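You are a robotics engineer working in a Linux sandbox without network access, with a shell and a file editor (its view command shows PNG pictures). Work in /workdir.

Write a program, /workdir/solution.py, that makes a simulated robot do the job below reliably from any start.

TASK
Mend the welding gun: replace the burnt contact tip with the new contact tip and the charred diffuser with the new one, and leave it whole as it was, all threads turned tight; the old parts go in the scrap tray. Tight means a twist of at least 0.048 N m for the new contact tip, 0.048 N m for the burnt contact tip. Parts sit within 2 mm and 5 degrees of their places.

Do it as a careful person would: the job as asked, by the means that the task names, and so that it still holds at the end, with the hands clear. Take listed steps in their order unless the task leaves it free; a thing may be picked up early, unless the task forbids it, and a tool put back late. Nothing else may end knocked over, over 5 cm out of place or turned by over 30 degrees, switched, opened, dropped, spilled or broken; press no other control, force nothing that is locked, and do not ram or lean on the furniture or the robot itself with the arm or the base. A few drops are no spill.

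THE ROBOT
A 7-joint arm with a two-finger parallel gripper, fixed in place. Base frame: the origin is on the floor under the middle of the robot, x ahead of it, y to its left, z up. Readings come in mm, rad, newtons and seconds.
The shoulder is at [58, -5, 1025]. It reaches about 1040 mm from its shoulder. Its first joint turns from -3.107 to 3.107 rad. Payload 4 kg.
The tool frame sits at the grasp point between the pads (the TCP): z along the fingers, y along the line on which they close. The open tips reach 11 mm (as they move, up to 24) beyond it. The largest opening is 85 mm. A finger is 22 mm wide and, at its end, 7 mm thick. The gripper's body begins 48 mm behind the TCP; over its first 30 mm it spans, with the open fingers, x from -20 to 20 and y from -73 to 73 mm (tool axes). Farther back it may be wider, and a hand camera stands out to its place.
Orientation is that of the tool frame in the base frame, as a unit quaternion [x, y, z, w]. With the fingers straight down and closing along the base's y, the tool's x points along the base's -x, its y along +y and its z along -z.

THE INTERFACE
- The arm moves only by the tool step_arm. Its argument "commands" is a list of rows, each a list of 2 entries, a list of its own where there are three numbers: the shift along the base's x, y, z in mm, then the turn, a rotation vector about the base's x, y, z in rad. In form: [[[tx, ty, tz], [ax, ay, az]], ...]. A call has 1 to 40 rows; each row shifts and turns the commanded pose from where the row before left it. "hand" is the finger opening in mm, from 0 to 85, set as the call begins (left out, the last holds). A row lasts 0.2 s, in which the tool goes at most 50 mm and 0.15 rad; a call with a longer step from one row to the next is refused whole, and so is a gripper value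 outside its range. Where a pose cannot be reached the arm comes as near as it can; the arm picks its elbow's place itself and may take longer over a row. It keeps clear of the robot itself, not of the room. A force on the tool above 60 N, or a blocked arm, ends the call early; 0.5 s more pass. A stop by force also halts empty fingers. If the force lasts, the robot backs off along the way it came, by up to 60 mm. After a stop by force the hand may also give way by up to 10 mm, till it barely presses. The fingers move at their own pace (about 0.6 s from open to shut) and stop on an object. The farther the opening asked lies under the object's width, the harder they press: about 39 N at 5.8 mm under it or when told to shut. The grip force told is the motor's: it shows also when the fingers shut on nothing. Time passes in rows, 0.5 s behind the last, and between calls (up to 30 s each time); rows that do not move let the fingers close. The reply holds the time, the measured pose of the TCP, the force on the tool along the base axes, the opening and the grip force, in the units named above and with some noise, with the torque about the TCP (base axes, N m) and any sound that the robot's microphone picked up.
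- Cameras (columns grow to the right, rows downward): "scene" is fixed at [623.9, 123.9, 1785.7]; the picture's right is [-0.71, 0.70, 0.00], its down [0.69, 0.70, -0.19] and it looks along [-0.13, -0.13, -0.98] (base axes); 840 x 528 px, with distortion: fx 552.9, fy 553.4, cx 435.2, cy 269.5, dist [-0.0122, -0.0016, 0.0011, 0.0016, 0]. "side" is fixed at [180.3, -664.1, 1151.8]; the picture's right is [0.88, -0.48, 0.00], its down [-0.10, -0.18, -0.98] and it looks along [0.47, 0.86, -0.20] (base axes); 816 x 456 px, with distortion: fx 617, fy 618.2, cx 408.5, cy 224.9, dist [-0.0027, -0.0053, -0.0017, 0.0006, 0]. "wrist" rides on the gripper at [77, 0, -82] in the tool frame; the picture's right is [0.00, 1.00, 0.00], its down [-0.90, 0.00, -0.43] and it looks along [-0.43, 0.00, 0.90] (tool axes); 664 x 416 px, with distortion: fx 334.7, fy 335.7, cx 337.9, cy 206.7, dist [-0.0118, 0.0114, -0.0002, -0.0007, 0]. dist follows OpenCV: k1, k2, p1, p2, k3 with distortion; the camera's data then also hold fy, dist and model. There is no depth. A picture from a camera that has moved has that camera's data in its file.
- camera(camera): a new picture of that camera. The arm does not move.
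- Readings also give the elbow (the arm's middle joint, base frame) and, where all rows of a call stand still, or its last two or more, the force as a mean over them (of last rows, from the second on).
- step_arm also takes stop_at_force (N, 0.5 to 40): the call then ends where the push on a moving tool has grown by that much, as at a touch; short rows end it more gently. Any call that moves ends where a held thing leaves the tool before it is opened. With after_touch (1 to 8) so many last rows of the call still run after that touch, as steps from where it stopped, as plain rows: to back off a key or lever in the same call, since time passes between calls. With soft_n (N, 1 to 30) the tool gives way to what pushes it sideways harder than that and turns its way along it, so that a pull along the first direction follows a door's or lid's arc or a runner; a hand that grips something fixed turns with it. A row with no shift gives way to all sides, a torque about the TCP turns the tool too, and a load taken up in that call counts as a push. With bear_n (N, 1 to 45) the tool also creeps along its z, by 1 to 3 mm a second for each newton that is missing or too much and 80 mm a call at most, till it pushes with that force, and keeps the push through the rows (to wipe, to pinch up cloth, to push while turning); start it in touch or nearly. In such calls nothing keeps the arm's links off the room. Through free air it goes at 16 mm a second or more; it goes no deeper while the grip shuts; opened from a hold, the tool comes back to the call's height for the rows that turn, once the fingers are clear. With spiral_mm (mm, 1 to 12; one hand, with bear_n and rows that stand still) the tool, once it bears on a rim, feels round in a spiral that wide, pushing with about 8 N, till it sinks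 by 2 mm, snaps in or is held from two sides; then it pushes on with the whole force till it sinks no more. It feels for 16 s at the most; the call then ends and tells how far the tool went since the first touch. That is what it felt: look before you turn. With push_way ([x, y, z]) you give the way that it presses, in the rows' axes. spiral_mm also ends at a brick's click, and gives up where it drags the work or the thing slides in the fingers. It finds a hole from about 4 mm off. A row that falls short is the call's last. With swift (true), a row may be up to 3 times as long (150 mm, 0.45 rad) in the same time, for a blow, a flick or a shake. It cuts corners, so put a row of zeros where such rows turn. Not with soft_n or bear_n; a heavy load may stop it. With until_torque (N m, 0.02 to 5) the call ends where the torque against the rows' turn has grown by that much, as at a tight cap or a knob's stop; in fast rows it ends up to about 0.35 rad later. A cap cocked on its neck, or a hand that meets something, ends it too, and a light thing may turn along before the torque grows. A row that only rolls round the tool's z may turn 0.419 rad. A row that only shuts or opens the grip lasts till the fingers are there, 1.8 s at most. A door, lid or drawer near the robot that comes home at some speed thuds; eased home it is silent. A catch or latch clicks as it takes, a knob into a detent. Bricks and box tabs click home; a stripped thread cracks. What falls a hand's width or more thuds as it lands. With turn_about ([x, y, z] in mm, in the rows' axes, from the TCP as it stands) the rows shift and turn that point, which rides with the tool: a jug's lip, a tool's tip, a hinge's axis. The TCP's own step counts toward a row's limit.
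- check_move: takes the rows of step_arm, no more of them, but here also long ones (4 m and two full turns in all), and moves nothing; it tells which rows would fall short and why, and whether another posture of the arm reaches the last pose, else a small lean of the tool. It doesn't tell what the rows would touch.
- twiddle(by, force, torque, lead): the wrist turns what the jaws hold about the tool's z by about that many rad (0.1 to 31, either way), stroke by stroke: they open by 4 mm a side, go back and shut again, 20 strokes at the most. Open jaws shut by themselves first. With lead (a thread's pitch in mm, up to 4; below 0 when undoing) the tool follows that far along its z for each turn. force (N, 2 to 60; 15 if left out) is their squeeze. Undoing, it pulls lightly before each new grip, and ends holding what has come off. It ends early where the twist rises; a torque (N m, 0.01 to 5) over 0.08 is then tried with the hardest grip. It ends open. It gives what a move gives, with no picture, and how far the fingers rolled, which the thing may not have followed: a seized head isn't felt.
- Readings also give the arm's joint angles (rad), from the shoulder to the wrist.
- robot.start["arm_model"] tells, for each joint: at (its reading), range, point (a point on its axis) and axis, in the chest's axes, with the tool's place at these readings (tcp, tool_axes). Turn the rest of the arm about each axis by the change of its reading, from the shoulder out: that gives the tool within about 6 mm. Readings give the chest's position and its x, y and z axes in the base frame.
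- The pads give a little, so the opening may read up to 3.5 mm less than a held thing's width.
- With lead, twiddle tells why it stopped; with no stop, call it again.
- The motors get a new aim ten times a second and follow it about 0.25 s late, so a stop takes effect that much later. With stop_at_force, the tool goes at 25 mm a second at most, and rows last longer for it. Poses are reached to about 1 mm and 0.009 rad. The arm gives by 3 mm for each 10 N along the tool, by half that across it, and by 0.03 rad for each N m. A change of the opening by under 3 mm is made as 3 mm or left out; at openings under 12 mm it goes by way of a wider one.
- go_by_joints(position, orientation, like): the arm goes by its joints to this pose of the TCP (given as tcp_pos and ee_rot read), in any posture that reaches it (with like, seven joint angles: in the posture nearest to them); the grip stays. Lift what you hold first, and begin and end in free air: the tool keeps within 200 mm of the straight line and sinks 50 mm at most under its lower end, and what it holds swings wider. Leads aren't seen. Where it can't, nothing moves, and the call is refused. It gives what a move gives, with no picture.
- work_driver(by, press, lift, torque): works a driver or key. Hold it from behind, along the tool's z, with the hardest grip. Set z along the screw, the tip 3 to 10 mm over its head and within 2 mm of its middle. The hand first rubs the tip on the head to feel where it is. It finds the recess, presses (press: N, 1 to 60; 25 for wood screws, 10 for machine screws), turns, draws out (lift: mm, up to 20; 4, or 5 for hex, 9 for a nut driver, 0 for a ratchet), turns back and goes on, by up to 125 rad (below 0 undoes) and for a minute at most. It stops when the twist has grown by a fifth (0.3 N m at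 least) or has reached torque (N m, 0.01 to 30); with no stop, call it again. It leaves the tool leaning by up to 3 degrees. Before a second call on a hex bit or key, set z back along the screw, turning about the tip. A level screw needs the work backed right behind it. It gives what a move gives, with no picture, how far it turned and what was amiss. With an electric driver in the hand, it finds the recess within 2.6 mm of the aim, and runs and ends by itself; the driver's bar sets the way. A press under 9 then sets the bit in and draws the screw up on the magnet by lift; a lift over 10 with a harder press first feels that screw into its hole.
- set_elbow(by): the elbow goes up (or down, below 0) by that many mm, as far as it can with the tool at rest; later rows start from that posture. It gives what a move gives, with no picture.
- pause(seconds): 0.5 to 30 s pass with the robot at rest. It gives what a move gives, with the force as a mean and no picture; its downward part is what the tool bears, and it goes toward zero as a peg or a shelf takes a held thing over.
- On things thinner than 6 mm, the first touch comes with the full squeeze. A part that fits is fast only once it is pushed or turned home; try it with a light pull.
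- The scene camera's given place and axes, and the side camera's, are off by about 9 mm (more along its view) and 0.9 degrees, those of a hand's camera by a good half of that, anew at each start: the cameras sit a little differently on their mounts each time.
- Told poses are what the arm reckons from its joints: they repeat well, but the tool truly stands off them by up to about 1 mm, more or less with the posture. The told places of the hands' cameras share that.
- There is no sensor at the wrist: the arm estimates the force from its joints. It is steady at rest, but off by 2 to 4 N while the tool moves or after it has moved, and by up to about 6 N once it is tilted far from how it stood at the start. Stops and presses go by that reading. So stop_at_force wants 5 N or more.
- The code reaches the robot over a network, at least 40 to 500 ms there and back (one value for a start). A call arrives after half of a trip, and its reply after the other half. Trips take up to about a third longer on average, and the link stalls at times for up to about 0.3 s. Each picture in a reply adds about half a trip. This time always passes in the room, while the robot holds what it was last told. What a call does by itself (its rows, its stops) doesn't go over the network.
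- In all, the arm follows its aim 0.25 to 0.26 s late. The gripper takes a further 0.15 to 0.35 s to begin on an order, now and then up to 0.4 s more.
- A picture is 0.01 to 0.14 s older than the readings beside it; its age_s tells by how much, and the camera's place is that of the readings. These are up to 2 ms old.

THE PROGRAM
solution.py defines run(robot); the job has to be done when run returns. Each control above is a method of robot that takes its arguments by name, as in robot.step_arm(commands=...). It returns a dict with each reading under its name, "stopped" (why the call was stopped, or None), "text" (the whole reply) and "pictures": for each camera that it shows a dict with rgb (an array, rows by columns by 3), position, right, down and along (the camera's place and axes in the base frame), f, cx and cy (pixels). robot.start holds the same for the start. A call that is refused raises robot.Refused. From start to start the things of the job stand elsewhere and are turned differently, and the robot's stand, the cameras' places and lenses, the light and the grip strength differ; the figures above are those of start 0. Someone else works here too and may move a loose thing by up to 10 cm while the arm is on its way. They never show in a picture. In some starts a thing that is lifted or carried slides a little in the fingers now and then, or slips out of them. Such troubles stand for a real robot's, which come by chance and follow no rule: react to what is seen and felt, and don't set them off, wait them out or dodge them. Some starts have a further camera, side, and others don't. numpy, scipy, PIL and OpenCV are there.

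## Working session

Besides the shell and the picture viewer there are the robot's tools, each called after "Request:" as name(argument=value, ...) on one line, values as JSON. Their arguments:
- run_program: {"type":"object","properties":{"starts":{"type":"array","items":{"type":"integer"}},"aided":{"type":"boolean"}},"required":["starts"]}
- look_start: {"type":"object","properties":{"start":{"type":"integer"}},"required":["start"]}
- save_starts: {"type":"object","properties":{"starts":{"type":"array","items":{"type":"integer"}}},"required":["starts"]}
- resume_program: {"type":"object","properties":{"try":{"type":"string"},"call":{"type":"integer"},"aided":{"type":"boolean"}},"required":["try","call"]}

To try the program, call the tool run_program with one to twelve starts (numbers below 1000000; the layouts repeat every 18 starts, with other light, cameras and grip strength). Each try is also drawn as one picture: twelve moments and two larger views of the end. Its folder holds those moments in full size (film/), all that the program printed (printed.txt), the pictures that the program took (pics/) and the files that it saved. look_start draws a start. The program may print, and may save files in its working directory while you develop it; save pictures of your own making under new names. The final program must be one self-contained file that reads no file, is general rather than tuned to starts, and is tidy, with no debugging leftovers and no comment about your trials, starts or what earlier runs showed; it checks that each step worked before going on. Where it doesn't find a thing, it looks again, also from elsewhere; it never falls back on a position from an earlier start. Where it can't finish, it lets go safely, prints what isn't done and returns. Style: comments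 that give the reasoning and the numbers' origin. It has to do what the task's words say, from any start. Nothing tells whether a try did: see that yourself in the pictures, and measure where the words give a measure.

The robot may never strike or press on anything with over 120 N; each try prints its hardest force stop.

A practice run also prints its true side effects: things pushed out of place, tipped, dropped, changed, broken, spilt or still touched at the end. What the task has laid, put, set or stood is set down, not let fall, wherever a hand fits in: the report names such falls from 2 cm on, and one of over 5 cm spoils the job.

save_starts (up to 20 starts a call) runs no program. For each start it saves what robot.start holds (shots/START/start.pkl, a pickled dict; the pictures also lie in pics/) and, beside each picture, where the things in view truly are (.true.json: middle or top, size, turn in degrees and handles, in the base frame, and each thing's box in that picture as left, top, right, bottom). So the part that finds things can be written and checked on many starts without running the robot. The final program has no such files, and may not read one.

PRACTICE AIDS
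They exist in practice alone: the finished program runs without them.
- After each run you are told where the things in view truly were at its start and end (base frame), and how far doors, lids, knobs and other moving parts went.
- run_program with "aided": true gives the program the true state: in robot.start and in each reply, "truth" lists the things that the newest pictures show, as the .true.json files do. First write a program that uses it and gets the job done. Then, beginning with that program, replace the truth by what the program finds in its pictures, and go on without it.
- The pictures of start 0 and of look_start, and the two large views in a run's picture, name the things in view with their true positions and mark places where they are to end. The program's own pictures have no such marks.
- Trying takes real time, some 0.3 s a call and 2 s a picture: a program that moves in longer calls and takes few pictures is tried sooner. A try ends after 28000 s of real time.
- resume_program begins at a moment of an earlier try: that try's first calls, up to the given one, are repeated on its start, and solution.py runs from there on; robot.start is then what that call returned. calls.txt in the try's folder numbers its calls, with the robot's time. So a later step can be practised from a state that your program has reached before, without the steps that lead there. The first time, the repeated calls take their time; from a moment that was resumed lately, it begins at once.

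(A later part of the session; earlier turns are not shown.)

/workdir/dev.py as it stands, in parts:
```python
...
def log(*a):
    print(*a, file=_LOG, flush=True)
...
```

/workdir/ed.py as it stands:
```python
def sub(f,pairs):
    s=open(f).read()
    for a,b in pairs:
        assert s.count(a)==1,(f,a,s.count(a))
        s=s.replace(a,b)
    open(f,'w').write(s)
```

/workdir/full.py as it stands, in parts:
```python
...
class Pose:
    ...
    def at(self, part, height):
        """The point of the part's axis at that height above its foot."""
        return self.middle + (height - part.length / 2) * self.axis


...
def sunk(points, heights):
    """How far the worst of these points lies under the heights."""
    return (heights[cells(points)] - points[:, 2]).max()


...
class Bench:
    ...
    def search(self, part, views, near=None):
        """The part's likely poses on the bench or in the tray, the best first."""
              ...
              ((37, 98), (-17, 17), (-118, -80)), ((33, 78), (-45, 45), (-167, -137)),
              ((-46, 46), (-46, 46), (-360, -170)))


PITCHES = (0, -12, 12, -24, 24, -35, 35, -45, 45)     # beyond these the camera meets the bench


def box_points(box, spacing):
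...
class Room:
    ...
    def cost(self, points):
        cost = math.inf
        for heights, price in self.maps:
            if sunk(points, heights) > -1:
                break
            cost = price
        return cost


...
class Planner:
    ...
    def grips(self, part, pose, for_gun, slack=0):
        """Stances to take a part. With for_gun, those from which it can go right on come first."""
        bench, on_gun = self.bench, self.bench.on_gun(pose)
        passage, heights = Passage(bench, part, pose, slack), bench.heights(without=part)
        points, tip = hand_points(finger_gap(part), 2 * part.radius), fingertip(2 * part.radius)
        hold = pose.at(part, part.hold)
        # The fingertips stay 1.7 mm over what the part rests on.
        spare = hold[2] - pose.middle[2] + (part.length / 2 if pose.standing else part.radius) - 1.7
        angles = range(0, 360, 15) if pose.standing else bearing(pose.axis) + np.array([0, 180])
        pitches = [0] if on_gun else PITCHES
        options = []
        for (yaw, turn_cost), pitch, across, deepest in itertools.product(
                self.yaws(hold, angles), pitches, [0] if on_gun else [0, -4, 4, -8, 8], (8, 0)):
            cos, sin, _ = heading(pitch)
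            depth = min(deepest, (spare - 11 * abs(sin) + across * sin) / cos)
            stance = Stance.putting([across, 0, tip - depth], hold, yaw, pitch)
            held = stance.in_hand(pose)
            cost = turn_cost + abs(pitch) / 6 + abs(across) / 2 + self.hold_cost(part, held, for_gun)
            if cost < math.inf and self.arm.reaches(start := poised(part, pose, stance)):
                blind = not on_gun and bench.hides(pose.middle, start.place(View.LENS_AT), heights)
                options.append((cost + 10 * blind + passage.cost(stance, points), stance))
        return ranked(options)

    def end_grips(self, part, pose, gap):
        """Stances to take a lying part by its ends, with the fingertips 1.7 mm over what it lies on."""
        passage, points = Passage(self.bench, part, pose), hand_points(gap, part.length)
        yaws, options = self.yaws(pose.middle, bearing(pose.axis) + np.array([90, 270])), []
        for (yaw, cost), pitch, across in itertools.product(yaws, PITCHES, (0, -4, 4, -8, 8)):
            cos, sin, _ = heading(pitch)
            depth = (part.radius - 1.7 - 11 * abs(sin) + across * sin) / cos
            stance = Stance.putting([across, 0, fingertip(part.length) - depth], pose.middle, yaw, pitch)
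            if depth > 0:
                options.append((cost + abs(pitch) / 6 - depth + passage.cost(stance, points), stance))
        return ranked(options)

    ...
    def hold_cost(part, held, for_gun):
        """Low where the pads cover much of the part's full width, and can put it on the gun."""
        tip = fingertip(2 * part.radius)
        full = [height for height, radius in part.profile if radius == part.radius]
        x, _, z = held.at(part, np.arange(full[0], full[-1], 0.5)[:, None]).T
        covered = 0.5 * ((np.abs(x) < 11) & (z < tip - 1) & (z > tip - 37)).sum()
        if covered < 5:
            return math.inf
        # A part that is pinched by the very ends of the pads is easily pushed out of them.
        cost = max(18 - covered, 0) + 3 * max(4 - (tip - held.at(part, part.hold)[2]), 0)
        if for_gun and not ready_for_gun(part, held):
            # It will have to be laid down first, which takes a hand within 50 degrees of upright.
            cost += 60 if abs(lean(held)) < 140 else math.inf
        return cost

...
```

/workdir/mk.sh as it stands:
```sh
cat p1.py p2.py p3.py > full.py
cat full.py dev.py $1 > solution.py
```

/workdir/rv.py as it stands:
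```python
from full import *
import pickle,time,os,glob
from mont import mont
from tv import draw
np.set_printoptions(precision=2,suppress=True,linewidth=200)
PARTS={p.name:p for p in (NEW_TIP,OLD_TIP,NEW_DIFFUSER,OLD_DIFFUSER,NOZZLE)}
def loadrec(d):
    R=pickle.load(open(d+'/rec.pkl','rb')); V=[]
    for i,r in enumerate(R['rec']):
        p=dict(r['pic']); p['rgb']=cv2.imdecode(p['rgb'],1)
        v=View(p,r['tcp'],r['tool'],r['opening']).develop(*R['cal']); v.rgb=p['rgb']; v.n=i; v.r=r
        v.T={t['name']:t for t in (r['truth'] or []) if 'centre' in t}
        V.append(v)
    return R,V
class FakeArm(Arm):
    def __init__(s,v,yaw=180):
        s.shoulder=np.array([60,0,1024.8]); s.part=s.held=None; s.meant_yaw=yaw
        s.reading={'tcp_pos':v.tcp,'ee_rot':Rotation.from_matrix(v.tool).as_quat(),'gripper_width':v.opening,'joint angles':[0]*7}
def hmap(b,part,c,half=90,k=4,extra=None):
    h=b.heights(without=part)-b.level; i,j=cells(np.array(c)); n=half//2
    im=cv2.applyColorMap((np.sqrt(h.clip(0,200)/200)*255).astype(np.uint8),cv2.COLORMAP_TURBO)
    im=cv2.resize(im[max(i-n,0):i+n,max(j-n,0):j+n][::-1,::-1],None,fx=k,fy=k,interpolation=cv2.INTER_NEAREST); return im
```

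Request:
run_program(starts=[30,100,101,102,103,104,105,106,107,108,109,110], aided=true)

```text
start 30: the program ran to its end; ended at 868 s after 349 calls; force stops 0; side effects: none; picture: runs/030_start30/film.png
truly, at the start (base frame, mm): new diffuser middle [761.0, 10.0, 751.0], turned -59.0 degrees; new contact tip middle [602.0, -111.0, 746.0], turned 87.0 degrees; gas nozzle middle [680.0, 150.0, 874.0], turned -90.0 degrees; burnt contact tip middle [680.0, 150.0, 892.0], turned -90.0 degrees; scrap tray top [573.0, 365.0, 744.0], turned -123.0 degrees
truly, at the end (base frame, mm): new diffuser middle [680.0, 150.0, 869.0], turned -58.0 degrees; new contact tip middle [680.0, 150.0, 892.0], turned 144.0 degrees; gas nozzle middle [680.0, 150.0, 874.0], turned 122.0 degrees; burnt contact tip middle [591.0, 385.0, 762.0], turned -32.0 degrees; charred diffuser middle [558.0, 342.0, 755.0], turned -90.0 degrees; scrap tray top [573.0, 365.0, 744.0], turned -123.0 degrees; scrap tray middle [573.0, 365.0, 754.0], turned -123.0 degrees
The gun is mended and the old parts are in the scrap tray.
cpu 47 elbow 1040 {'LOST': 4, 'LOOK_OVER': 1, 'left the tool': 4, '-> None': 1, 'take #': 9, 'snap': 1, 'thud': 3}

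start 100: the program ran to its end; ended at 762 s after 290 calls; force stops 0; side effects: none; picture: runs/030_start100/film.png
truly, at the start (base frame, mm): new diffuser middle [476.0, -66.0, 751.0], turned 162.0 degrees; new contact tip middle [607.0, 18.0, 746.0], turned -7.0 degrees; gas nozzle middle [680.0, 150.0, 874.0], turned -90.0 degrees; burnt contact tip middle [680.0, 150.0, 892.0], turned -90.0 degrees; scrap tray top [536.0, 376.0, 744.0], turned -71.0 degrees
truly, at the end (base frame, mm): new diffuser middle [680.0, 150.0, 869.0], turned 153.0 degrees; new contact tip middle [680.0, 150.0, 892.0], turned -31.0 degrees; gas nozzle middle [680.0, 150.0, 874.0], turned -88.0 degrees; burnt contact tip middle [525.0, 403.0, 762.0], turned 59.0 degrees; charred diffuser middle [545.0, 350.0, 755.0], turned -75.0 degrees; scrap tray top [536.0, 376.0, 744.0], turned -71.0 degrees; scrap tray middle [536.0, 376.0, 754.0], turned -71.0 degrees
The gun is mended and the old parts are in the scrap tray.
cpu 34 elbow 1007 {'LOST': 1, 'left the tool': 1, 'take #': 7, 'snap': 1, 'thud': 1}

start 101: the program ran to its end; ended at 736 s after 268 calls; force stops 0; side effects: none; picture: runs/030_start101/film.png
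truly, at the start (base frame, mm): new diffuser middle [753.0, -14.0, 751.0], turned -159.0 degrees; new contact tip middle [533.0, 94.0, 746.0], turned -5.0 degrees; gas nozzle middle [630.0, 50.0, 874.0], turned -90.0 degrees; burnt contact tip middle [630.0, 50.0, 892.0], turned -90.0 degrees; scrap tray top [483.0, 308.0, 744.0], turned -69.0 degrees
truly, at the end (base frame, mm): new diffuser middle [630.0, 50.0, 869.0], turned -159.0 degrees; new contact tip middle [630.0, 50.0, 892.0], turned -98.0 degrees; gas nozzle middle [630.0, 50.0, 874.0], turned -88.0 degrees; burnt contact tip middle [473.0, 335.0, 762.0], turned -120.0 degrees; charred diffuser middle [491.0, 281.0, 755.0], turned -75.0 degrees; scrap tray top [483.0, 308.0, 744.0], turned -69.0 degrees; scrap tray middle [483.0, 308.0, 754.0], turned -69.0 degrees
The gun is mended and the old parts are in the scrap tray.
cpu 32 elbow 993 {'take #': 6, 'snap': 1}

start 102: the program ran to its end; ended at 710 s after 275 calls; force stops 0; side effects: none; picture: runs/030_start102/film.png
truly, at the start (base frame, mm): new diffuser middle [761.0, 10.0, 751.0], turned -59.0 degrees; new contact tip middle [602.0, -111.0, 746.0], turned 87.0 degrees; gas nozzle middle [680.0, 150.0, 874.0], turned -90.0 degrees; burnt contact tip middle [680.0, 150.0, 892.0], turned -90.0 degrees; scrap tray top [573.0, 365.0, 744.0], turned -123.0 degrees
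truly, at the end (base frame, mm): new diffuser middle [680.0, 150.0, 869.0], turned -59.0 degrees; new contact tip middle [680.0, 150.0, 892.0], turned 112.0 degrees; gas nozzle middle [680.0, 150.0, 874.0], turned -88.0 degrees; burnt contact tip middle [588.0, 383.0, 762.0], turned -166.0 degrees; charred diffuser middle [555.0, 337.0, 755.0], turned -60.0 degrees; scrap tray top [573.0, 365.0, 744.0], turned -123.0 degrees; scrap tray middle [573.0, 365.0, 754.0], turned -123.0 degrees
The gun is mended and the old parts are in the scrap tray.
cpu 33 elbow 1094 {'take #': 6, 'snap': 1}

start 103: the program ran to its end; ended at 778 s after 274 calls; force stops 0; side effects: none; picture: runs/030_start103/film.png
truly, at the start (base frame, mm): new diffuser middle [528.0, 148.0, 751.0], turned 56.0 degrees; new contact tip middle [769.0, -55.0, 746.0], turned -116.0 degrees; gas nozzle middle [630.0, 50.0, 874.0], turned -90.0 degrees; burnt contact tip middle [630.0, 50.0, 892.0], turned -90.0 degrees; scrap tray top [479.0, 304.0, 744.0], turned -108.0 degrees
truly, at the end (base frame, mm): new diffuser middle [630.0, 50.0, 869.0], turned 56.0 degrees; new contact tip middle [630.0, 50.0, 892.0], turned 112.0 degrees; gas nozzle middle [630.0, 50.0, 874.0], turned -89.0 degrees; burnt contact tip middle [491.0, 329.0, 762.0], turned -166.0 degrees; charred diffuser middle [468.0, 276.0, 755.0], turned -45.0 degrees; scrap tray top [479.0, 304.0, 744.0], turned -108.0 degrees; scrap tray middle [479.0, 304.0, 754.0], turned -108.0 degrees
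The gun is mended and the old parts are in the scrap tray.
cpu 33 elbow 1054 {'take #': 6, 'snap': 1}

start 104: the program ran to its end; ended at 664 s after 248 calls; force stops 0; side effects: none; picture: runs/030_start104/film.png
truly, at the start (base frame, mm): new diffuser middle [636.0, -198.0, 751.0], turned -133.0 degrees; new contact tip middle [470.0, -39.0, 746.0], turned -18.0 degrees; gas nozzle middle [580.0, 50.0, 874.0], turned -90.0 degrees; burnt contact tip middle [580.0, 50.0, 892.0], turned -90.0 degrees; scrap tray top [465.0, 211.0, 744.0], turned -105.0 degrees
truly, at the end (base frame, mm): new diffuser middle [580.0, 50.0, 869.0], turned -133.0 degrees; new contact tip middle [580.0, 50.0, 892.0], turned -97.0 degrees; gas nozzle middle [580.0, 50.0, 874.0], turned -89.0 degrees; burnt contact tip middle [475.0, 234.0, 762.0], turned -151.0 degrees; charred diffuser middle [458.0, 184.0, 755.0], turned -75.0 degrees; scrap tray top [465.0, 211.0, 744.0], turned -105.0 degrees; scrap tray middle [465.0, 211.0, 754.0], turned -105.0 degrees; leaflet middle [798.0, 80.0, 873.0], turned -95.0 degrees
The gun is mended and the old parts are in the scrap tray.
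cpu 32 elbow 1065 {'take #': 6, 'snap': 1}

start 105: the program ran to its end; ended at 772 s after 320 calls; force stops 0; side effects: none; picture: runs/030_start105/film.png
truly, at the start (base frame, mm): new diffuser middle [526.0, -38.0, 751.0], turned -9.0 degrees; new contact tip middle [458.0, 129.0, 746.0], turned 18.0 degrees; gas nozzle middle [580.0, 150.0, 874.0], turned -90.0 degrees; burnt contact tip middle [580.0, 150.0, 892.0], turned -90.0 degrees; scrap tray top [432.0, 285.0, 744.0], turned -67.0 degrees; scrap tray middle [432.0, 285.0, 754.0], turned -67.0 degrees
truly, at the end (base frame, mm): new diffuser middle [580.0, 149.0, 869.0], turned -9.0 degrees; new contact tip middle [580.0, 150.0, 892.0], turned 144.0 degrees; gas nozzle middle [580.0, 150.0, 874.0], turned -88.0 degrees; burnt contact tip middle [419.0, 309.0, 762.0], turned -122.0 degrees; charred diffuser middle [472.0, 255.0, 755.0], turned -60.0 degrees; scrap tray top [432.0, 285.0, 744.0], turned -67.0 degrees; scrap tray middle [432.0, 285.0, 754.0], turned -67.0 degrees
The gun is mended and the old parts are in the scrap tray.
cpu 40 elbow 1123 {'LOST': 1, 'LOOK_OVER': 1, 'left the tool': 1, '-> None': 1, 'take #': 7, 'snap': 1, 'thud': 2}

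start 106: the program ran to its end; ended at 682 s after 276 calls; force stops 0; side effects: none; picture: runs/030_start106/film.png
truly, at the start (base frame, mm): new diffuser middle [670.0, 158.0, 751.0], turned -145.0 degrees; new contact tip middle [630.0, -162.0, 746.0], turned 169.0 degrees; gas nozzle middle [580.0, 150.0, 874.0], turned -90.0 degrees; burnt contact tip middle [580.0, 150.0, 892.0], turned -90.0 degrees; scrap tray top [474.0, 418.0, 744.0], turned -54.0 degrees
truly, at the end (base frame, mm): new diffuser middle [580.0, 150.0, 869.0], turned -145.0 degrees; new contact tip middle [580.0, 150.0, 892.0], turned 120.0 degrees; gas nozzle middle [580.0, 150.0, 874.0], turned -88.0 degrees; burnt contact tip middle [457.0, 443.0, 762.0], turned -124.0 degrees; charred diffuser middle [490.0, 396.0, 755.0], turned -45.0 degrees; scrap tray top [474.0, 418.0, 744.0], turned -54.0 degrees; leaflet middle [862.0, 116.0, 873.0], turned -77.0 degrees
The gun is mended and the old parts are in the scrap tray.
cpu 32 elbow 1083 {'take #': 6, 'snap': 1}

start 107: the program ran to its end; ended at 793 s after 288 calls; force stops 0; side effects: none; picture: runs/030_start107/film.png
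truly, at the start (base frame, mm): new diffuser middle [548.0, 86.0, 751.0], turned 9.0 degrees; new contact tip middle [626.0, 142.0, 746.0], turned 176.0 degrees; gas nozzle middle [680.0, 150.0, 874.0], turned -90.0 degrees; burnt contact tip middle [680.0, 150.0, 892.0], turned -90.0 degrees; scrap tray top [563.0, 351.0, 744.0], turned -83.0 degrees
truly, at the end (base frame, mm): new diffuser middle [680.0, 150.0, 869.0], turned -1.0 degrees; new contact tip middle [680.0, 150.0, 892.0], turned -92.0 degrees; gas nozzle middle [680.0, 150.0, 874.0], turned -122.0 degrees; burnt contact tip middle [561.0, 380.0, 762.0], turned -121.0 degrees; charred diffuser middle [566.0, 324.0, 755.0], turned -91.0 degrees; scrap tray top [563.0, 351.0, 744.0], turned -83.0 degrees; scrap tray middle [563.0, 351.0, 754.0], turned -83.0 degrees
The gun is mended and the old parts are in the scrap tray.
cpu 35 elbow 983 {'LOST': 1, 'take #': 7, 'snap': 1}

start 108: the program ran to its end; ended at 682 s after 251 calls; force stops 0; side effects: none; picture: runs/030_start108/film.png
truly, at the start (base frame, mm): new diffuser middle [745.0, 43.0, 751.0], turned 163.0 degrees; new contact tip middle [564.0, 83.0, 746.0], turned -168.0 degrees; gas nozzle middle [680.0, 100.0, 874.0], turned -90.0 degrees; burnt contact tip middle [680.0, 100.0, 892.0], turned -90.0 degrees; scrap tray top [536.0, 230.0, 744.0], turned -111.0 degrees
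truly, at the end (base frame, mm): new diffuser middle [680.0, 100.0, 869.0], turned 162.0 degrees; new contact tip middle [680.0, 100.0, 892.0], turned -87.0 degrees; gas nozzle middle [680.0, 100.0, 874.0], turned -93.0 degrees; burnt contact tip middle [547.0, 251.0, 762.0], turned 14.0 degrees; charred diffuser middle [525.0, 203.0, 755.0], turned -89.0 degrees; scrap tray top [536.0, 230.0, 744.0], turned -111.0 degrees; scrap tray middle [536.0, 230.0, 754.0], turned -111.0 degrees
The gun is mended and the old parts are in the scrap tray.
cpu 33 elbow 1002 {'take #': 6, 'snap': 1}

start 109: the program ran to its end; ended at 702 s after 282 calls; force stops 0; side effects: none; picture: runs/030_start109/film.png
truly, at the start (base frame, mm): new diffuser middle [469.0, 187.0, 751.0], turned -17.0 degrees; new contact tip middle [563.0, -20.0, 746.0], turned 77.0 degrees; gas nozzle middle [630.0, 150.0, 874.0], turned -90.0 degrees; burnt contact tip middle [630.0, 150.0, 892.0], turned -90.0 degrees; scrap tray top [473.0, 341.0, 744.0], turned -82.0 degrees
truly, at the end (base frame, mm): new diffuser middle [630.0, 150.0, 869.0], turned -18.0 degrees; new contact tip middle [630.0, 150.0, 892.0], turned -42.0 degrees; gas nozzle middle [630.0, 150.0, 874.0], turned -88.0 degrees; burnt contact tip middle [469.0, 369.0, 762.0], turned -123.0 degrees; charred diffuser middle [474.0, 313.0, 755.0], turned -89.0 degrees; scrap tray top [473.0, 341.0, 744.0], turned -82.0 degrees; scrap tray middle [473.0, 341.0, 754.0], turned -82.0 degrees
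The gun is mended and the old parts are in the scrap tray.
cpu 34 elbow 1065 {'take #': 6, 'snap': 1}

start 110: the program ran to its end; ended at 775 s after 304 calls; force stops 0; side effects: none; picture: runs/030_start110/film.png
truly, at the start (base frame, mm): new diffuser middle [578.0, 32.0, 751.0], turned -156.0 degrees; new contact tip middle [424.0, 119.0, 746.0], turned -176.0 degrees; gas nozzle middle [530.0, 100.0, 874.0], turned -90.0 degrees; burnt contact tip middle [530.0, 100.0, 892.0], turned -90.0 degrees; scrap tray top [391.0, 339.0, 744.0], turned -80.0 degrees
truly, at the end (base frame, mm): new diffuser middle [530.0, 100.0, 869.0], turned -154.0 degrees; new contact tip middle [530.0, 100.0, 892.0], turned -114.0 degrees; gas nozzle middle [530.0, 100.0, 874.0], turned -88.0 degrees; burnt contact tip middle [384.0, 362.0, 762.0], turned -122.0 degrees; charred diffuser middle [391.0, 307.0, 755.0], turned -92.0 degrees; scrap tray top [391.0, 339.0, 744.0], turned -80.0 degrees; leaflet middle [798.0, 165.0, 873.0], turned -96.0 degrees; scrap tray middle [391.0, 339.0, 754.0], turned -80.0 degrees
The gun is mended and the old parts are in the scrap tray.
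cpu 35 elbow 1061 {'-> None': 1, 'take #': 7, 'snap': 1}
```

```bash
cd /workdir && cp full.py good_030.py && for s in 30 100 105 110; do echo == $s; grep -B4 -A4 -E 'LOST|thud|-> None' runs/030_start$s/log.txt | grep -v -E 'pause|refine' | cut -c1-190; done
```

```text
== 30
take #23 42s gas nozzle
  grip gas nozzle [679.4 149.5 893.4] yaw 90 pitch 0 w 25.1 f 41 [-0.2 -0.  18.4] -0
   #30 63s step_arm {'bear_n': 16} [679.4, 149.7, 914.4] F [1.3, 1.9, -2.9] w 25.1 heard: pop
park #31 66s
   #33 69s step_arm {} [594.8, 176.2, 909.1] F [2.5, 2.7, -1.7] w 0.0 heard: thud | stopped in row 11: the held thing left the tool
LOST #33 69s gas nozzle
   search gas nozzle [9, 10] [([540.0, 201.0, 779.0], 'S1', (0.36)), ([515.0, 197.0, 754.0], 'L10', (0.13)), ([695.0, 167.0, 762.0], 'L89', (0.13))] 
   search gas nozzle [11, 12] [([539.0, 202.0, 779.0], 'S1', (0.37)), ([425.0, 153.0, 754.0], 'L-78', (0.12)), ([421.0, 205.0, 779.0], 'S1', (0.11))] 
  inspect gas nozzle -> (array([539.2, 201.5, 779. ]), '0.37', ' err [-0.8 -0.5  1. ] tilt 0')
--
  grip new contact tip [ 601.2 -114.8  767.4] yaw 87 pitch -0 w 12.2 f 41 [-3.9 -0.  20.4] 90
put_on #158 416s
   #160 417s step_arm {} [569.0, -88.1, 807.2] F [1.5, 1.5, -2.2] w 0.0 stopped in row 5: the held thing left the tool
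LOST #160 417s new contact tip
   search new contact tip [30, 31] [([547.0, -111.0, 747.0], 'L-98', (0.48)), ([547.0, -123.0, 759.0], 'S1', (0.2)), ([549.0, -121.0, 759.0], 'S1', (0.19))] 
  inspect new contact tip -> (array([ 547.3, -111.3,  747. ]), '0.48', ' err [-0.7  0.7  1. ] tilt 90')
take #169 430s new contact tip
--
take #226 656s gas nozzle
  grip gas nozzle [539.7 201.1 797.1] yaw 90 pitch -0 w 25.5 f 41 [-0.4  0.  18.1] 0
put_on #233 671s
   #235 674s step_arm {} [679.0, 148.9, 1009.5] F [0.0, 2.0, -2.9] w 0.0 heard: thud, thud | stopped in row 12: the held thing left the tool
LOST #235 674s gas nozzle
  inspect gas nozzle -> None
LOOK_OVER #244 688s
   search gas nozzle [43, 44, 45, 46, 47, 48] [([523.0, 178.0, 754.0], 'L168', (0.36)), ([681.0, 383.0, 754.0], 'L-101', (0.21)), ([547.0, 169.0, 779.0], 'S1', (0.19))] 
   search gas nozzle [49, 50] [([524.0, 180.0, 754.0], 'L168', (0.31)), ([422.0, 171.0, 779.0], 'S1', (0.12)), ([427.0, 188.0, 754.0], 'L-89', (0.11))] 
  inspect gas nozzle -> (array([524. , 179.8, 753.5]), '0.31', ' err [-1.  -0.2  0.5] tilt 90')
--
  grip gas nozzle [522.9 179.3 769.9] yaw 348 pitch 0 w 25.5 f 40 [-1.9  0.  16.4] 90
put_on #278 746s
   #280 749s step_arm {} [539.5, 154.5, 865.2] F [1.1, 2.8, -2.1] w 0.0 stopped in row 8: the held thing left the tool
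LOST #280 749s gas nozzle
   search gas nozzle [52, 53] [([562.0, 130.0, 754.0], 'L152', (0.37)), ([424.0, 74.0, 754.0], 'L89', (0.14)), ([546.0, 147.0, 779.0], 'S1', (0.12))] 
  inspect gas nozzle -> (array([562.2, 129.8, 753.5]), '0.37', ' err [-0.8 -0.2  0.5] tilt 90')
take #289 762s gas nozzle
== 100
take #153 400s new contact tip
  grip new contact tip [603.4  18.4 766.4] yaw 353 pitch -0 w 12.0 f 40 [-4.2 -0.  20.2] 90
put_on #165 423s
   #167 426s step_arm {} [570.7, 89.5, 897.2] F [-0.4, -0.3, -0.9] w 0.0 heard: thud | stopped in row 13: the held thing left the tool
LOST #167 426s new contact tip
   search new contact tip [29, 30] [([577.0, 77.0, 746.0], 'L-65', (0.55)), ([575.0, 81.0, 758.0], 'S1', (0.3)), ([433.0, 80.0, 758.0], 'S1', (0.02))] 
  inspect new contact tip -> (array([577.3,  77. , 746.2]), '0.55', ' err [ 0.3 -0.   0.2] tilt 90')
take #176 441s new contact tip
== 105
  grip new contact tip [450.6 125.6 769.9] yaw 198 pitch -12 w 11.9 f 43 [ 3.5 -0.  23.1] -78
put_on #158 384s
park #158 384s
   #160 388s step_arm {} [643.2, 67.4, 884.3] F [0.7, 1.1, 0.3] w 0.0 heard: thud, thud | stopped in row 14: the held thing left the tool
LOST #160 388s new contact tip
   search new contact tip [29, 30] [([707.0, 139.0, 748.0], 'L-141', (0.51)), ([698.0, 133.0, 760.0], 'S-1', (0.21)), ([698.0, 133.0, 760.0], 'S-1', (0.21))] 
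   search new contact tip [31, 32] [([707.0, 141.0, 748.0], 'L-140', (0.42)), ([714.0, 140.0, 760.0], 'S1', (0.18)), ([798.0, 221.0, 748.0], 'L-94', (0.02))] 
  inspect new contact tip -> (array([707.5, 140.6, 748. ]), '0.42', ' err [-0.5  0.6  2. ] tilt 90')
--
   search burnt contact tip [47, 48] [([419.0, 309.0, 764.0], 'S1', (0.42)), ([406.0, 308.0, 752.0], 'L4', (0.15)), ([333.0, 286.0, 760.0], 'S1', (0.09))] 
  inspect burnt contact tip -> (array([418.7, 308.9, 764. ]), '0.42', ' err [-0.3 -0.1  2. ] tilt 0')
remove #288 719s charred diffuser
   search charred diffuser [49, 50] [([443.0, 259.0, 757.0], 'S1', (0.21)), ([472.0, 255.0, 757.0], 'S1', (0.21)), ([413.0, 318.0, 755.0], 'L6', (0.19))] 
  inspect charred diffuser -> None
LOOK_OVER #294 727s
   search charred diffuser [51, 52, 53, 54, 55, 56] [([473.0, 255.0, 757.0], 'S1', (0.42)), ([472.0, 256.0, 755.0], 'L-79', (0.4)), ([610.0, -77.0, 753.0], 'S1', (0.14))] 
   search charred diffuser [57, 58] [([472.0, 256.0, 757.0], 'S1', (0.51)), ([472.0, 254.0, 755.0], 'L82', (0.3)), ([587.0, 246.0, 761.0], 'S1', (0.08))] 
  inspect charred diffuser -> (array([472.5, 255.7, 757. ]), '0.51', ' err [0.5 0.7 2. ] tilt 0')
== 110
   in hand new contact tip 29 exp [-4.5  0.  21.8] 101.9 got [-5.3  0.  22.3] 99.4 0.16 true [-4.2  0.4 21.1] 0
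  carry -> (array([530.3,  77.3, 893.6]), 270, -99) [-0.8  1.4 -0.7  1.5 -0.8  1.4  2.5]
   #169 426s step_arm {'bear_n': 8, 'spiral_mm': 4} [536.3, 72.7, 890.1] F [3.1, -0.1, 3.2] w 12.0 the tool went since the first touch: [6.1, -4.4, -10.5] | stopped in row 8: it sank and bea
   in hand new contact tip 30 exp [-5.3  0.  22.3] 99.4 got [-4.1  0.  21.1] 112.0 0.26 true [-2.1 -0.1 18.6] 18
  carry -> None [-0.9  1.4 -0.7  1.5 -0.7  1.4  2.4]
park #173 431s
   in hand new contact tip 31 exp [-4.1  0.  21.1] 112.0 got [-4.1  0.  21.1] 113.8 0.35 true [-3.2  0.5 19.6] 96
  carry -> (array([448. , -58.8, 768.3]), 270, -24) [-0.6  0.7 -0.3  1.9 -0.3  0.7  2.2]
   #178 440s step_arm {'stop_at_force': 7} [447.7, -58.7, 766.5] F [1.3, -0.4, 2.9] w 12.0 stopped in row 7: touch
```

```bash
cd /workdir && cat > a31.py <<'E'
import glob,re,numpy as np
def nums(s): return np.array([float(x) for x in re.findall(r'-?\d+\.?\d*',s)])
for f in sorted(glob.glob('runs/02[89]_*/log.txt')+glob.glob('runs/03[0-9]_*/log.txt')):
    L=open(f).read().split('\n'); o=[]
    for l in L:
        m=re.match(r'\s+refine (.*?) \[(\d+), .*?\] \[(.*?)\] d .*err \[(.*?)\]',l)
        if m: o.append('%s%.1f'%({'gas nozzle':'N','new diffuser':'D','new contact tip':'T'}.get(m.group(1),'o'),nums(m.group(4))[2]))
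    h=[l for l in L if 'in hand new contact' in l][:1]
    g=re.search(r'exp \[(.*?)\].*got \[(.*?)\].*true \[(.*?)\]',h[0])
    gp=[l for l in L if 'grip new contact' in l][-1]
    print(f[5:17],' '.join(o),'| held z exp %.1f got %.1f true %.1f'%tuple(nums(g.group(k))[2] for k in (1,2,3)), re.search(r'pitch \S+',gp).group(0))
E
python a31.py; grep -A8 'grip new contact' runs/030_start110/log.txt | cut -c1-260 | head -30
```

```text
028_start18/ N0.7 D0.3 T143.7 T0.6 T1.8 N0.7 N0.4 | held z exp 22.9 got 24.4 true 24.1 pitch -0
028_start19/ N0.6 N1.7 D0.6 T0.4 T1.1 N-0.5 N0.2 | held z exp 20.0 got 21.3 true 20.2 pitch -0
028_start20/ N0.6 D-0.1 T0.4 T1.2 N-0.5 N0.3 | held z exp 21.8 got 22.2 true 21.7 pitch -12
028_start21/ N-0.0 D0.1 T0.3 T1.7 N-0.4 N-0.2 | held z exp 19.9 got 19.9 true 19.8 pitch -0
028_start22/ N0.4 D0.1 T1.0 T1.4 N-0.0 N-0.3 | held z exp 22.4 got 22.4 true 22.1 pitch -12
028_start23/ N0.8 D0.8 T0.6 T2.3 N0.8 N0.9 | held z exp 21.8 got 22.2 true 21.6 pitch -12
028_start24/ N0.2 D-0.6 T0.7 T1.3 N-1.2 N0.3 | held z exp 20.4 got 20.8 true 20.3 pitch 0
028_start25/ N1.6 D0.4 T2.3 T2.9 N0.6 N0.8 | held z exp 20.4 got 20.8 true 22.2 pitch 0
028_start26/ N-0.0 D-0.4 T0.9 T0.9 N0.4 N-0.1 | held z exp 20.2 got 19.6 true 20.9 pitch 0
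029_start18/ N0.8 D0.7 T1.6 T2.3 N-0.3 N0.4 | held z exp 19.7 got 20.4 true 19.7 pitch 0
029_start27/ N-0.1 D0.5 T-0.2 T1.6 N0.5 N-0.0 | held z exp 20.2 got 20.8 true 19.9 pitch 0
029_start28/ N0.7 D0.1 T1.0 T2.0 N-0.9 N0.4 | held z exp 20.6 got 20.9 true 19.8 pitch -0
029_start29/ N0.2 D0.3 T-0.0 T1.2 N-0.5 N0.2 | held z exp 21.8 got 22.6 true 21.6 pitch -12
029_start30/ N0.4 D0.8 T1.2 T1.6 N0.4 N0.1 | held z exp 20.4 got 21.0 true 19.9 pitch 0
029_start31/ N-0.9 D-1.0 T-0.6 T0.5 N-0.3 N-0.7 | held z exp 20.1 got 20.3 true 19.7 pitch -0
029_start32/ N0.1 D-0.1 T0.5 T0.4 N0.1 N0.1 | held z exp 20.1 got 20.6 true 19.4 pitch -0
029_start33/ N-0.3 D-0.8 T0.5 T1.0 N-0.6 N-0.6 | held z exp 20.9 got 21.4 true 20.6 pitch 0
029_start34/ N0.1 D0.1 T0.9 T1.6 N-0.2 N0.3 | held z exp 20.7 got 21.5 true 19.0 pitch -0
029_start35/ N0.4 D0.2 T0.3 T0.9 N-0.2 N-0.1 | held z exp 20.3 got 21.5 true 22.4 pitch -0
030_start100 N0.2 D-0.1 T0.3 T0.7 N-0.3 N0.0 | held z exp 20.3 got 20.8 true 19.8 pitch 0
030_start101 N0.5 D1.0 T1.3 T1.4 N-0.3 N0.8 | held z exp 21.7 got 22.8 true 21.8 pitch -12
030_start102 N-0.4 D0.2 T-0.4 T-0.3 N-0.2 N-0.3 | held z exp 20.9 got 22.6 true 22.8 pitch 0
030_start103 N0.4 D-0.1 T0.3 T1.3 N-0.5 N0.0 | held z exp 20.1 got 20.8 true 20.1 pitch -0
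030_start104 N1.1 D0.5 T1.5 T1.8 N0.8 N0.4 | held z exp 20.6 got 21.0 true 21.3 pitch 0
030_start105 N2.0 D0.1 T1.8 T2.2 N0.4 N0.6 | held z exp 20.0 got 20.6 true 19.9 pitch 0
030_start106 N-0.6 D-0.2 T-0.3 T0.2 N-0.2 N-0.5 | held z exp 20.6 got 21.3 true 19.1 pitch -0
030_start107 N-0.6 D-0.5 T-0.1 T1.1 N0.0 N-0.5 | held z exp 20.1 got 21.1 true 19.7 pitch 0
030_start108 N-0.9 D-0.6 T-0.5 T1.2 N-1.2 N-0.7 | held z exp 20.2 got 20.9 true 19.7 pitch -0
030_start109 N0.1 D0.6 T0.4 T1.3 N-0.0 N0.2 | held z exp 20.0 got 20.4 true 18.8 pitch -0
030_start110 N0.0 D-0.0 T0.3 T1.2 N0.0 N-0.2 | held z exp 21.8 got 22.3 true 21.1 pitch 0
030_start30/ N1.0 D0.6 T0.9 T1.6 N133.1 N0.9 N0.5 | held z exp 20.3 got 20.7 true 20.6 pitch -0
  grip new contact tip [423.9 119.6 768.3] yaw 184 pitch -12 w 12.0 f 40 [-4.5  0.  21.8] 102
put_on #158 400s
   in hand new contact tip 29 exp [-4.5  0.  21.8] 101.9 got [-5.3  0.  22.3] 99.4 0.16 true [-4.2  0.4 21.1] 0
  carry -> (array([530.3,  77.3, 893.6]), 270, -99) [-0.8  1.4 -0.7  1.5 -0.8  1.4  2.5]
   #169 426s step_arm {'bear_n': 8, 'spiral_mm': 4} [536.3, 72.7, 890.1] F [3.1, -0.1, 3.2] w 12.0 the tool went since the first touch: [6.1, -4.4, -10.5] | stopped in row 8: it sank and bears again, or is held from two sides
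   in hand new contact tip 30 exp [-5.3  0.  22.3] 99.4 got [-4.1  0.  21.1] 112.0 0.26 true [-2.1 -0.1 18.6] 18
  carry -> None [-0.9  1.4 -0.7  1.5 -0.7  1.4  2.4]
park #173 431s
   in hand new contact tip 31 exp [-4.1  0.  21.1] 112.0 got [-4.1  0.  21.1] 113.8 0.35 true [-3.2  0.5 19.6] 96
--
  grip new contact tip [443.8 -49.6 766.1] yaw 271 pitch 0 w 12.0 f 41 [-4.1  0.  20.1] 90
put_on #201 476s
   in hand new contact tip 35 exp [-4.1  0.  20.1] 89.8 got [-4.5  0.  20.6] 88.8 0.23 true [-3.2  0.6 19.7] 0
  carry -> (array([530.3,  79.6, 896.9]), 270, -89) [-0.8  1.3 -0.7  1.5 -0.7  1.3  2.4]
   #210 494s step_arm {'bear_n': 8, 'spiral_mm': 4} [529.2, 80.2, 900.8] F [3.9, -0.6, 2.2] w 12.0 the tool went since the first touch: [-0.8, 0.1, 0.0] | stopped in row 8: it sank and bears again, or is held from two sides
   refine new contact tip [36, 37] [530.1 100.  897.3] d [-0.2 -0.1  5.3] 0.46  err [0.1 0.  0.3] tilt 0
  inspect new contact tip -> (array([530.1, 100. , 897.3]), '0.46', ' err [0.1 0.  0.3] tilt 0')
screw_tight #221 513s
   #230 588s twiddle {'by': 31, 'force': 30, 'torque': 0.12, 'lead': 1.25} [529.9, 99.9, 914.3] F [-1.4, -0.4, 0.3] w 18.8 fingers rolled: 16.057 | strokes: 6
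```

```bash
cd /workdir && python - <<'E'
from ed import sub
sub('p3.py',[('''              ((-46, 46), (-46, 46), (-360, -170)))


PITCHES = (0, -12, 12, -24, 24, -35, 35, -45, 45)     # beyond these the camera meets the bench
''','''              ((-46, 46), (-46, 46), (-360, -170)))
PITCHES = (0, -12, 12, -24, 24, -35, 35, -45, 45)     # beyond these the camera meets the bench
# How closely the fingertips skim what a part lies on. A lying tip needs all the depth there is,
# and where the level is a millimetre off, the yielding arm brushes the bench with only 3 N.
SKIM = 0.5
'''),
('            if sunk(points, heights) > -1:\n','            if sunk(points, heights) > 0:\n'),
('''        # The fingertips stay 1.7 mm over what the part rests on.
        spare = hold[2] - pose.middle[2] + (part.length / 2 if pose.standing else part.radius) - 1.7
''','''        spare = hold[2] - pose.middle[2] + (part.length / 2 if pose.standing else part.radius) - SKIM
'''),
('''"""Stances to take a lying part by its ends, with the fingertips 1.7 mm over what it lies on."""''','''"""Stances to take a lying part by its ends."""'''),
('(part.radius - 1.7 - 11 * abs(sin)','(part.radius - SKIM - 11 * abs(sin)'),
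('3 * max(4 - (tip - held.at(part, part.hold)[2]), 0)','3 * max(5.4 - (tip - held.at(part, part.hold)[2]), 0)'),
])
E
sh mk.sh && python -c "import full" && awk 'length>108 {print FILENAME": "FNR": "length}' full.py; sed -n '/def go_round/,/def pull_clear/p' p3.py | head -5; cat t4.py | head -30
```

```text
    def go_round(self, part, pose, for_gun=False):
        """Bring the open fingers down round a part; returns its pose as last seen."""
        bench, planner, on_gun = self.bench, self.planner, self.bench.on_gun(pose)
        if on_gun:      # the gun's axis is known better than one part shows it
            pose = Pose(np.r_[bench.gun[0][:2], pose.middle[2]], UP)
"""Replay the searches of recorded runs with the present code."""
from rv import *
import sys
from multiprocessing import Pool
def one(d):
    R,V=loadrec(d); out=[]; b=None
    for L in R['log']:
        if L[0]!='search' or not L[2]: continue
        part=PARTS[L[1]]; vs=[V[i] for i in L[2]]
        if b is None: b=Bench(V[:6],L[4])
        b.level,b.gun,b.tray=L[4:7]; b.update(vs)
        T=[v.T[part.name] for v in V[:L[2][-1]+1] if part.name in v.T]
        T2=[v.T[part.name] for v in V[L[2][0]:] if part.name in v.T]
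        T=(T2 or T)[0]; c=np.array(T['centre'])
        if L[3] is not None and np.linalg.norm(c[:2]-L[3][:2])>110: c=None
        P=b.search(part,vs,L[3]); 
        e=np.linalg.norm(P[0].middle-c) if P and c is not None else -1
        old=np.linalg.norm(L[7][0][0]-c) if L[7] and c is not None else -1
        s=P[0].score if P else 0
        flag='' if (0<=e<3.5 and s>part.sure+.03) or (e<0 and s<part.sure-.03) else '<<<'
        if flag or old>3.5: out.append('%s %s %s n%d true %s t%s err %.1f s %.2f | old %.1f %.2f %s'%(d[5:],part.name,L[2][0],len(vs),T['centre'],T['tilt'],e,s,old,L[7][0][2] if L[7] else 0,flag))
    return out
if __name__=='__main__':
    ds=[d for pat in sys.argv[1:] for d in sorted(glob.glob('runs/%s*'%pat))]
    with Pool(2) as P:
        for o in P.imap(one,ds):
            for l in o: print(l)
```

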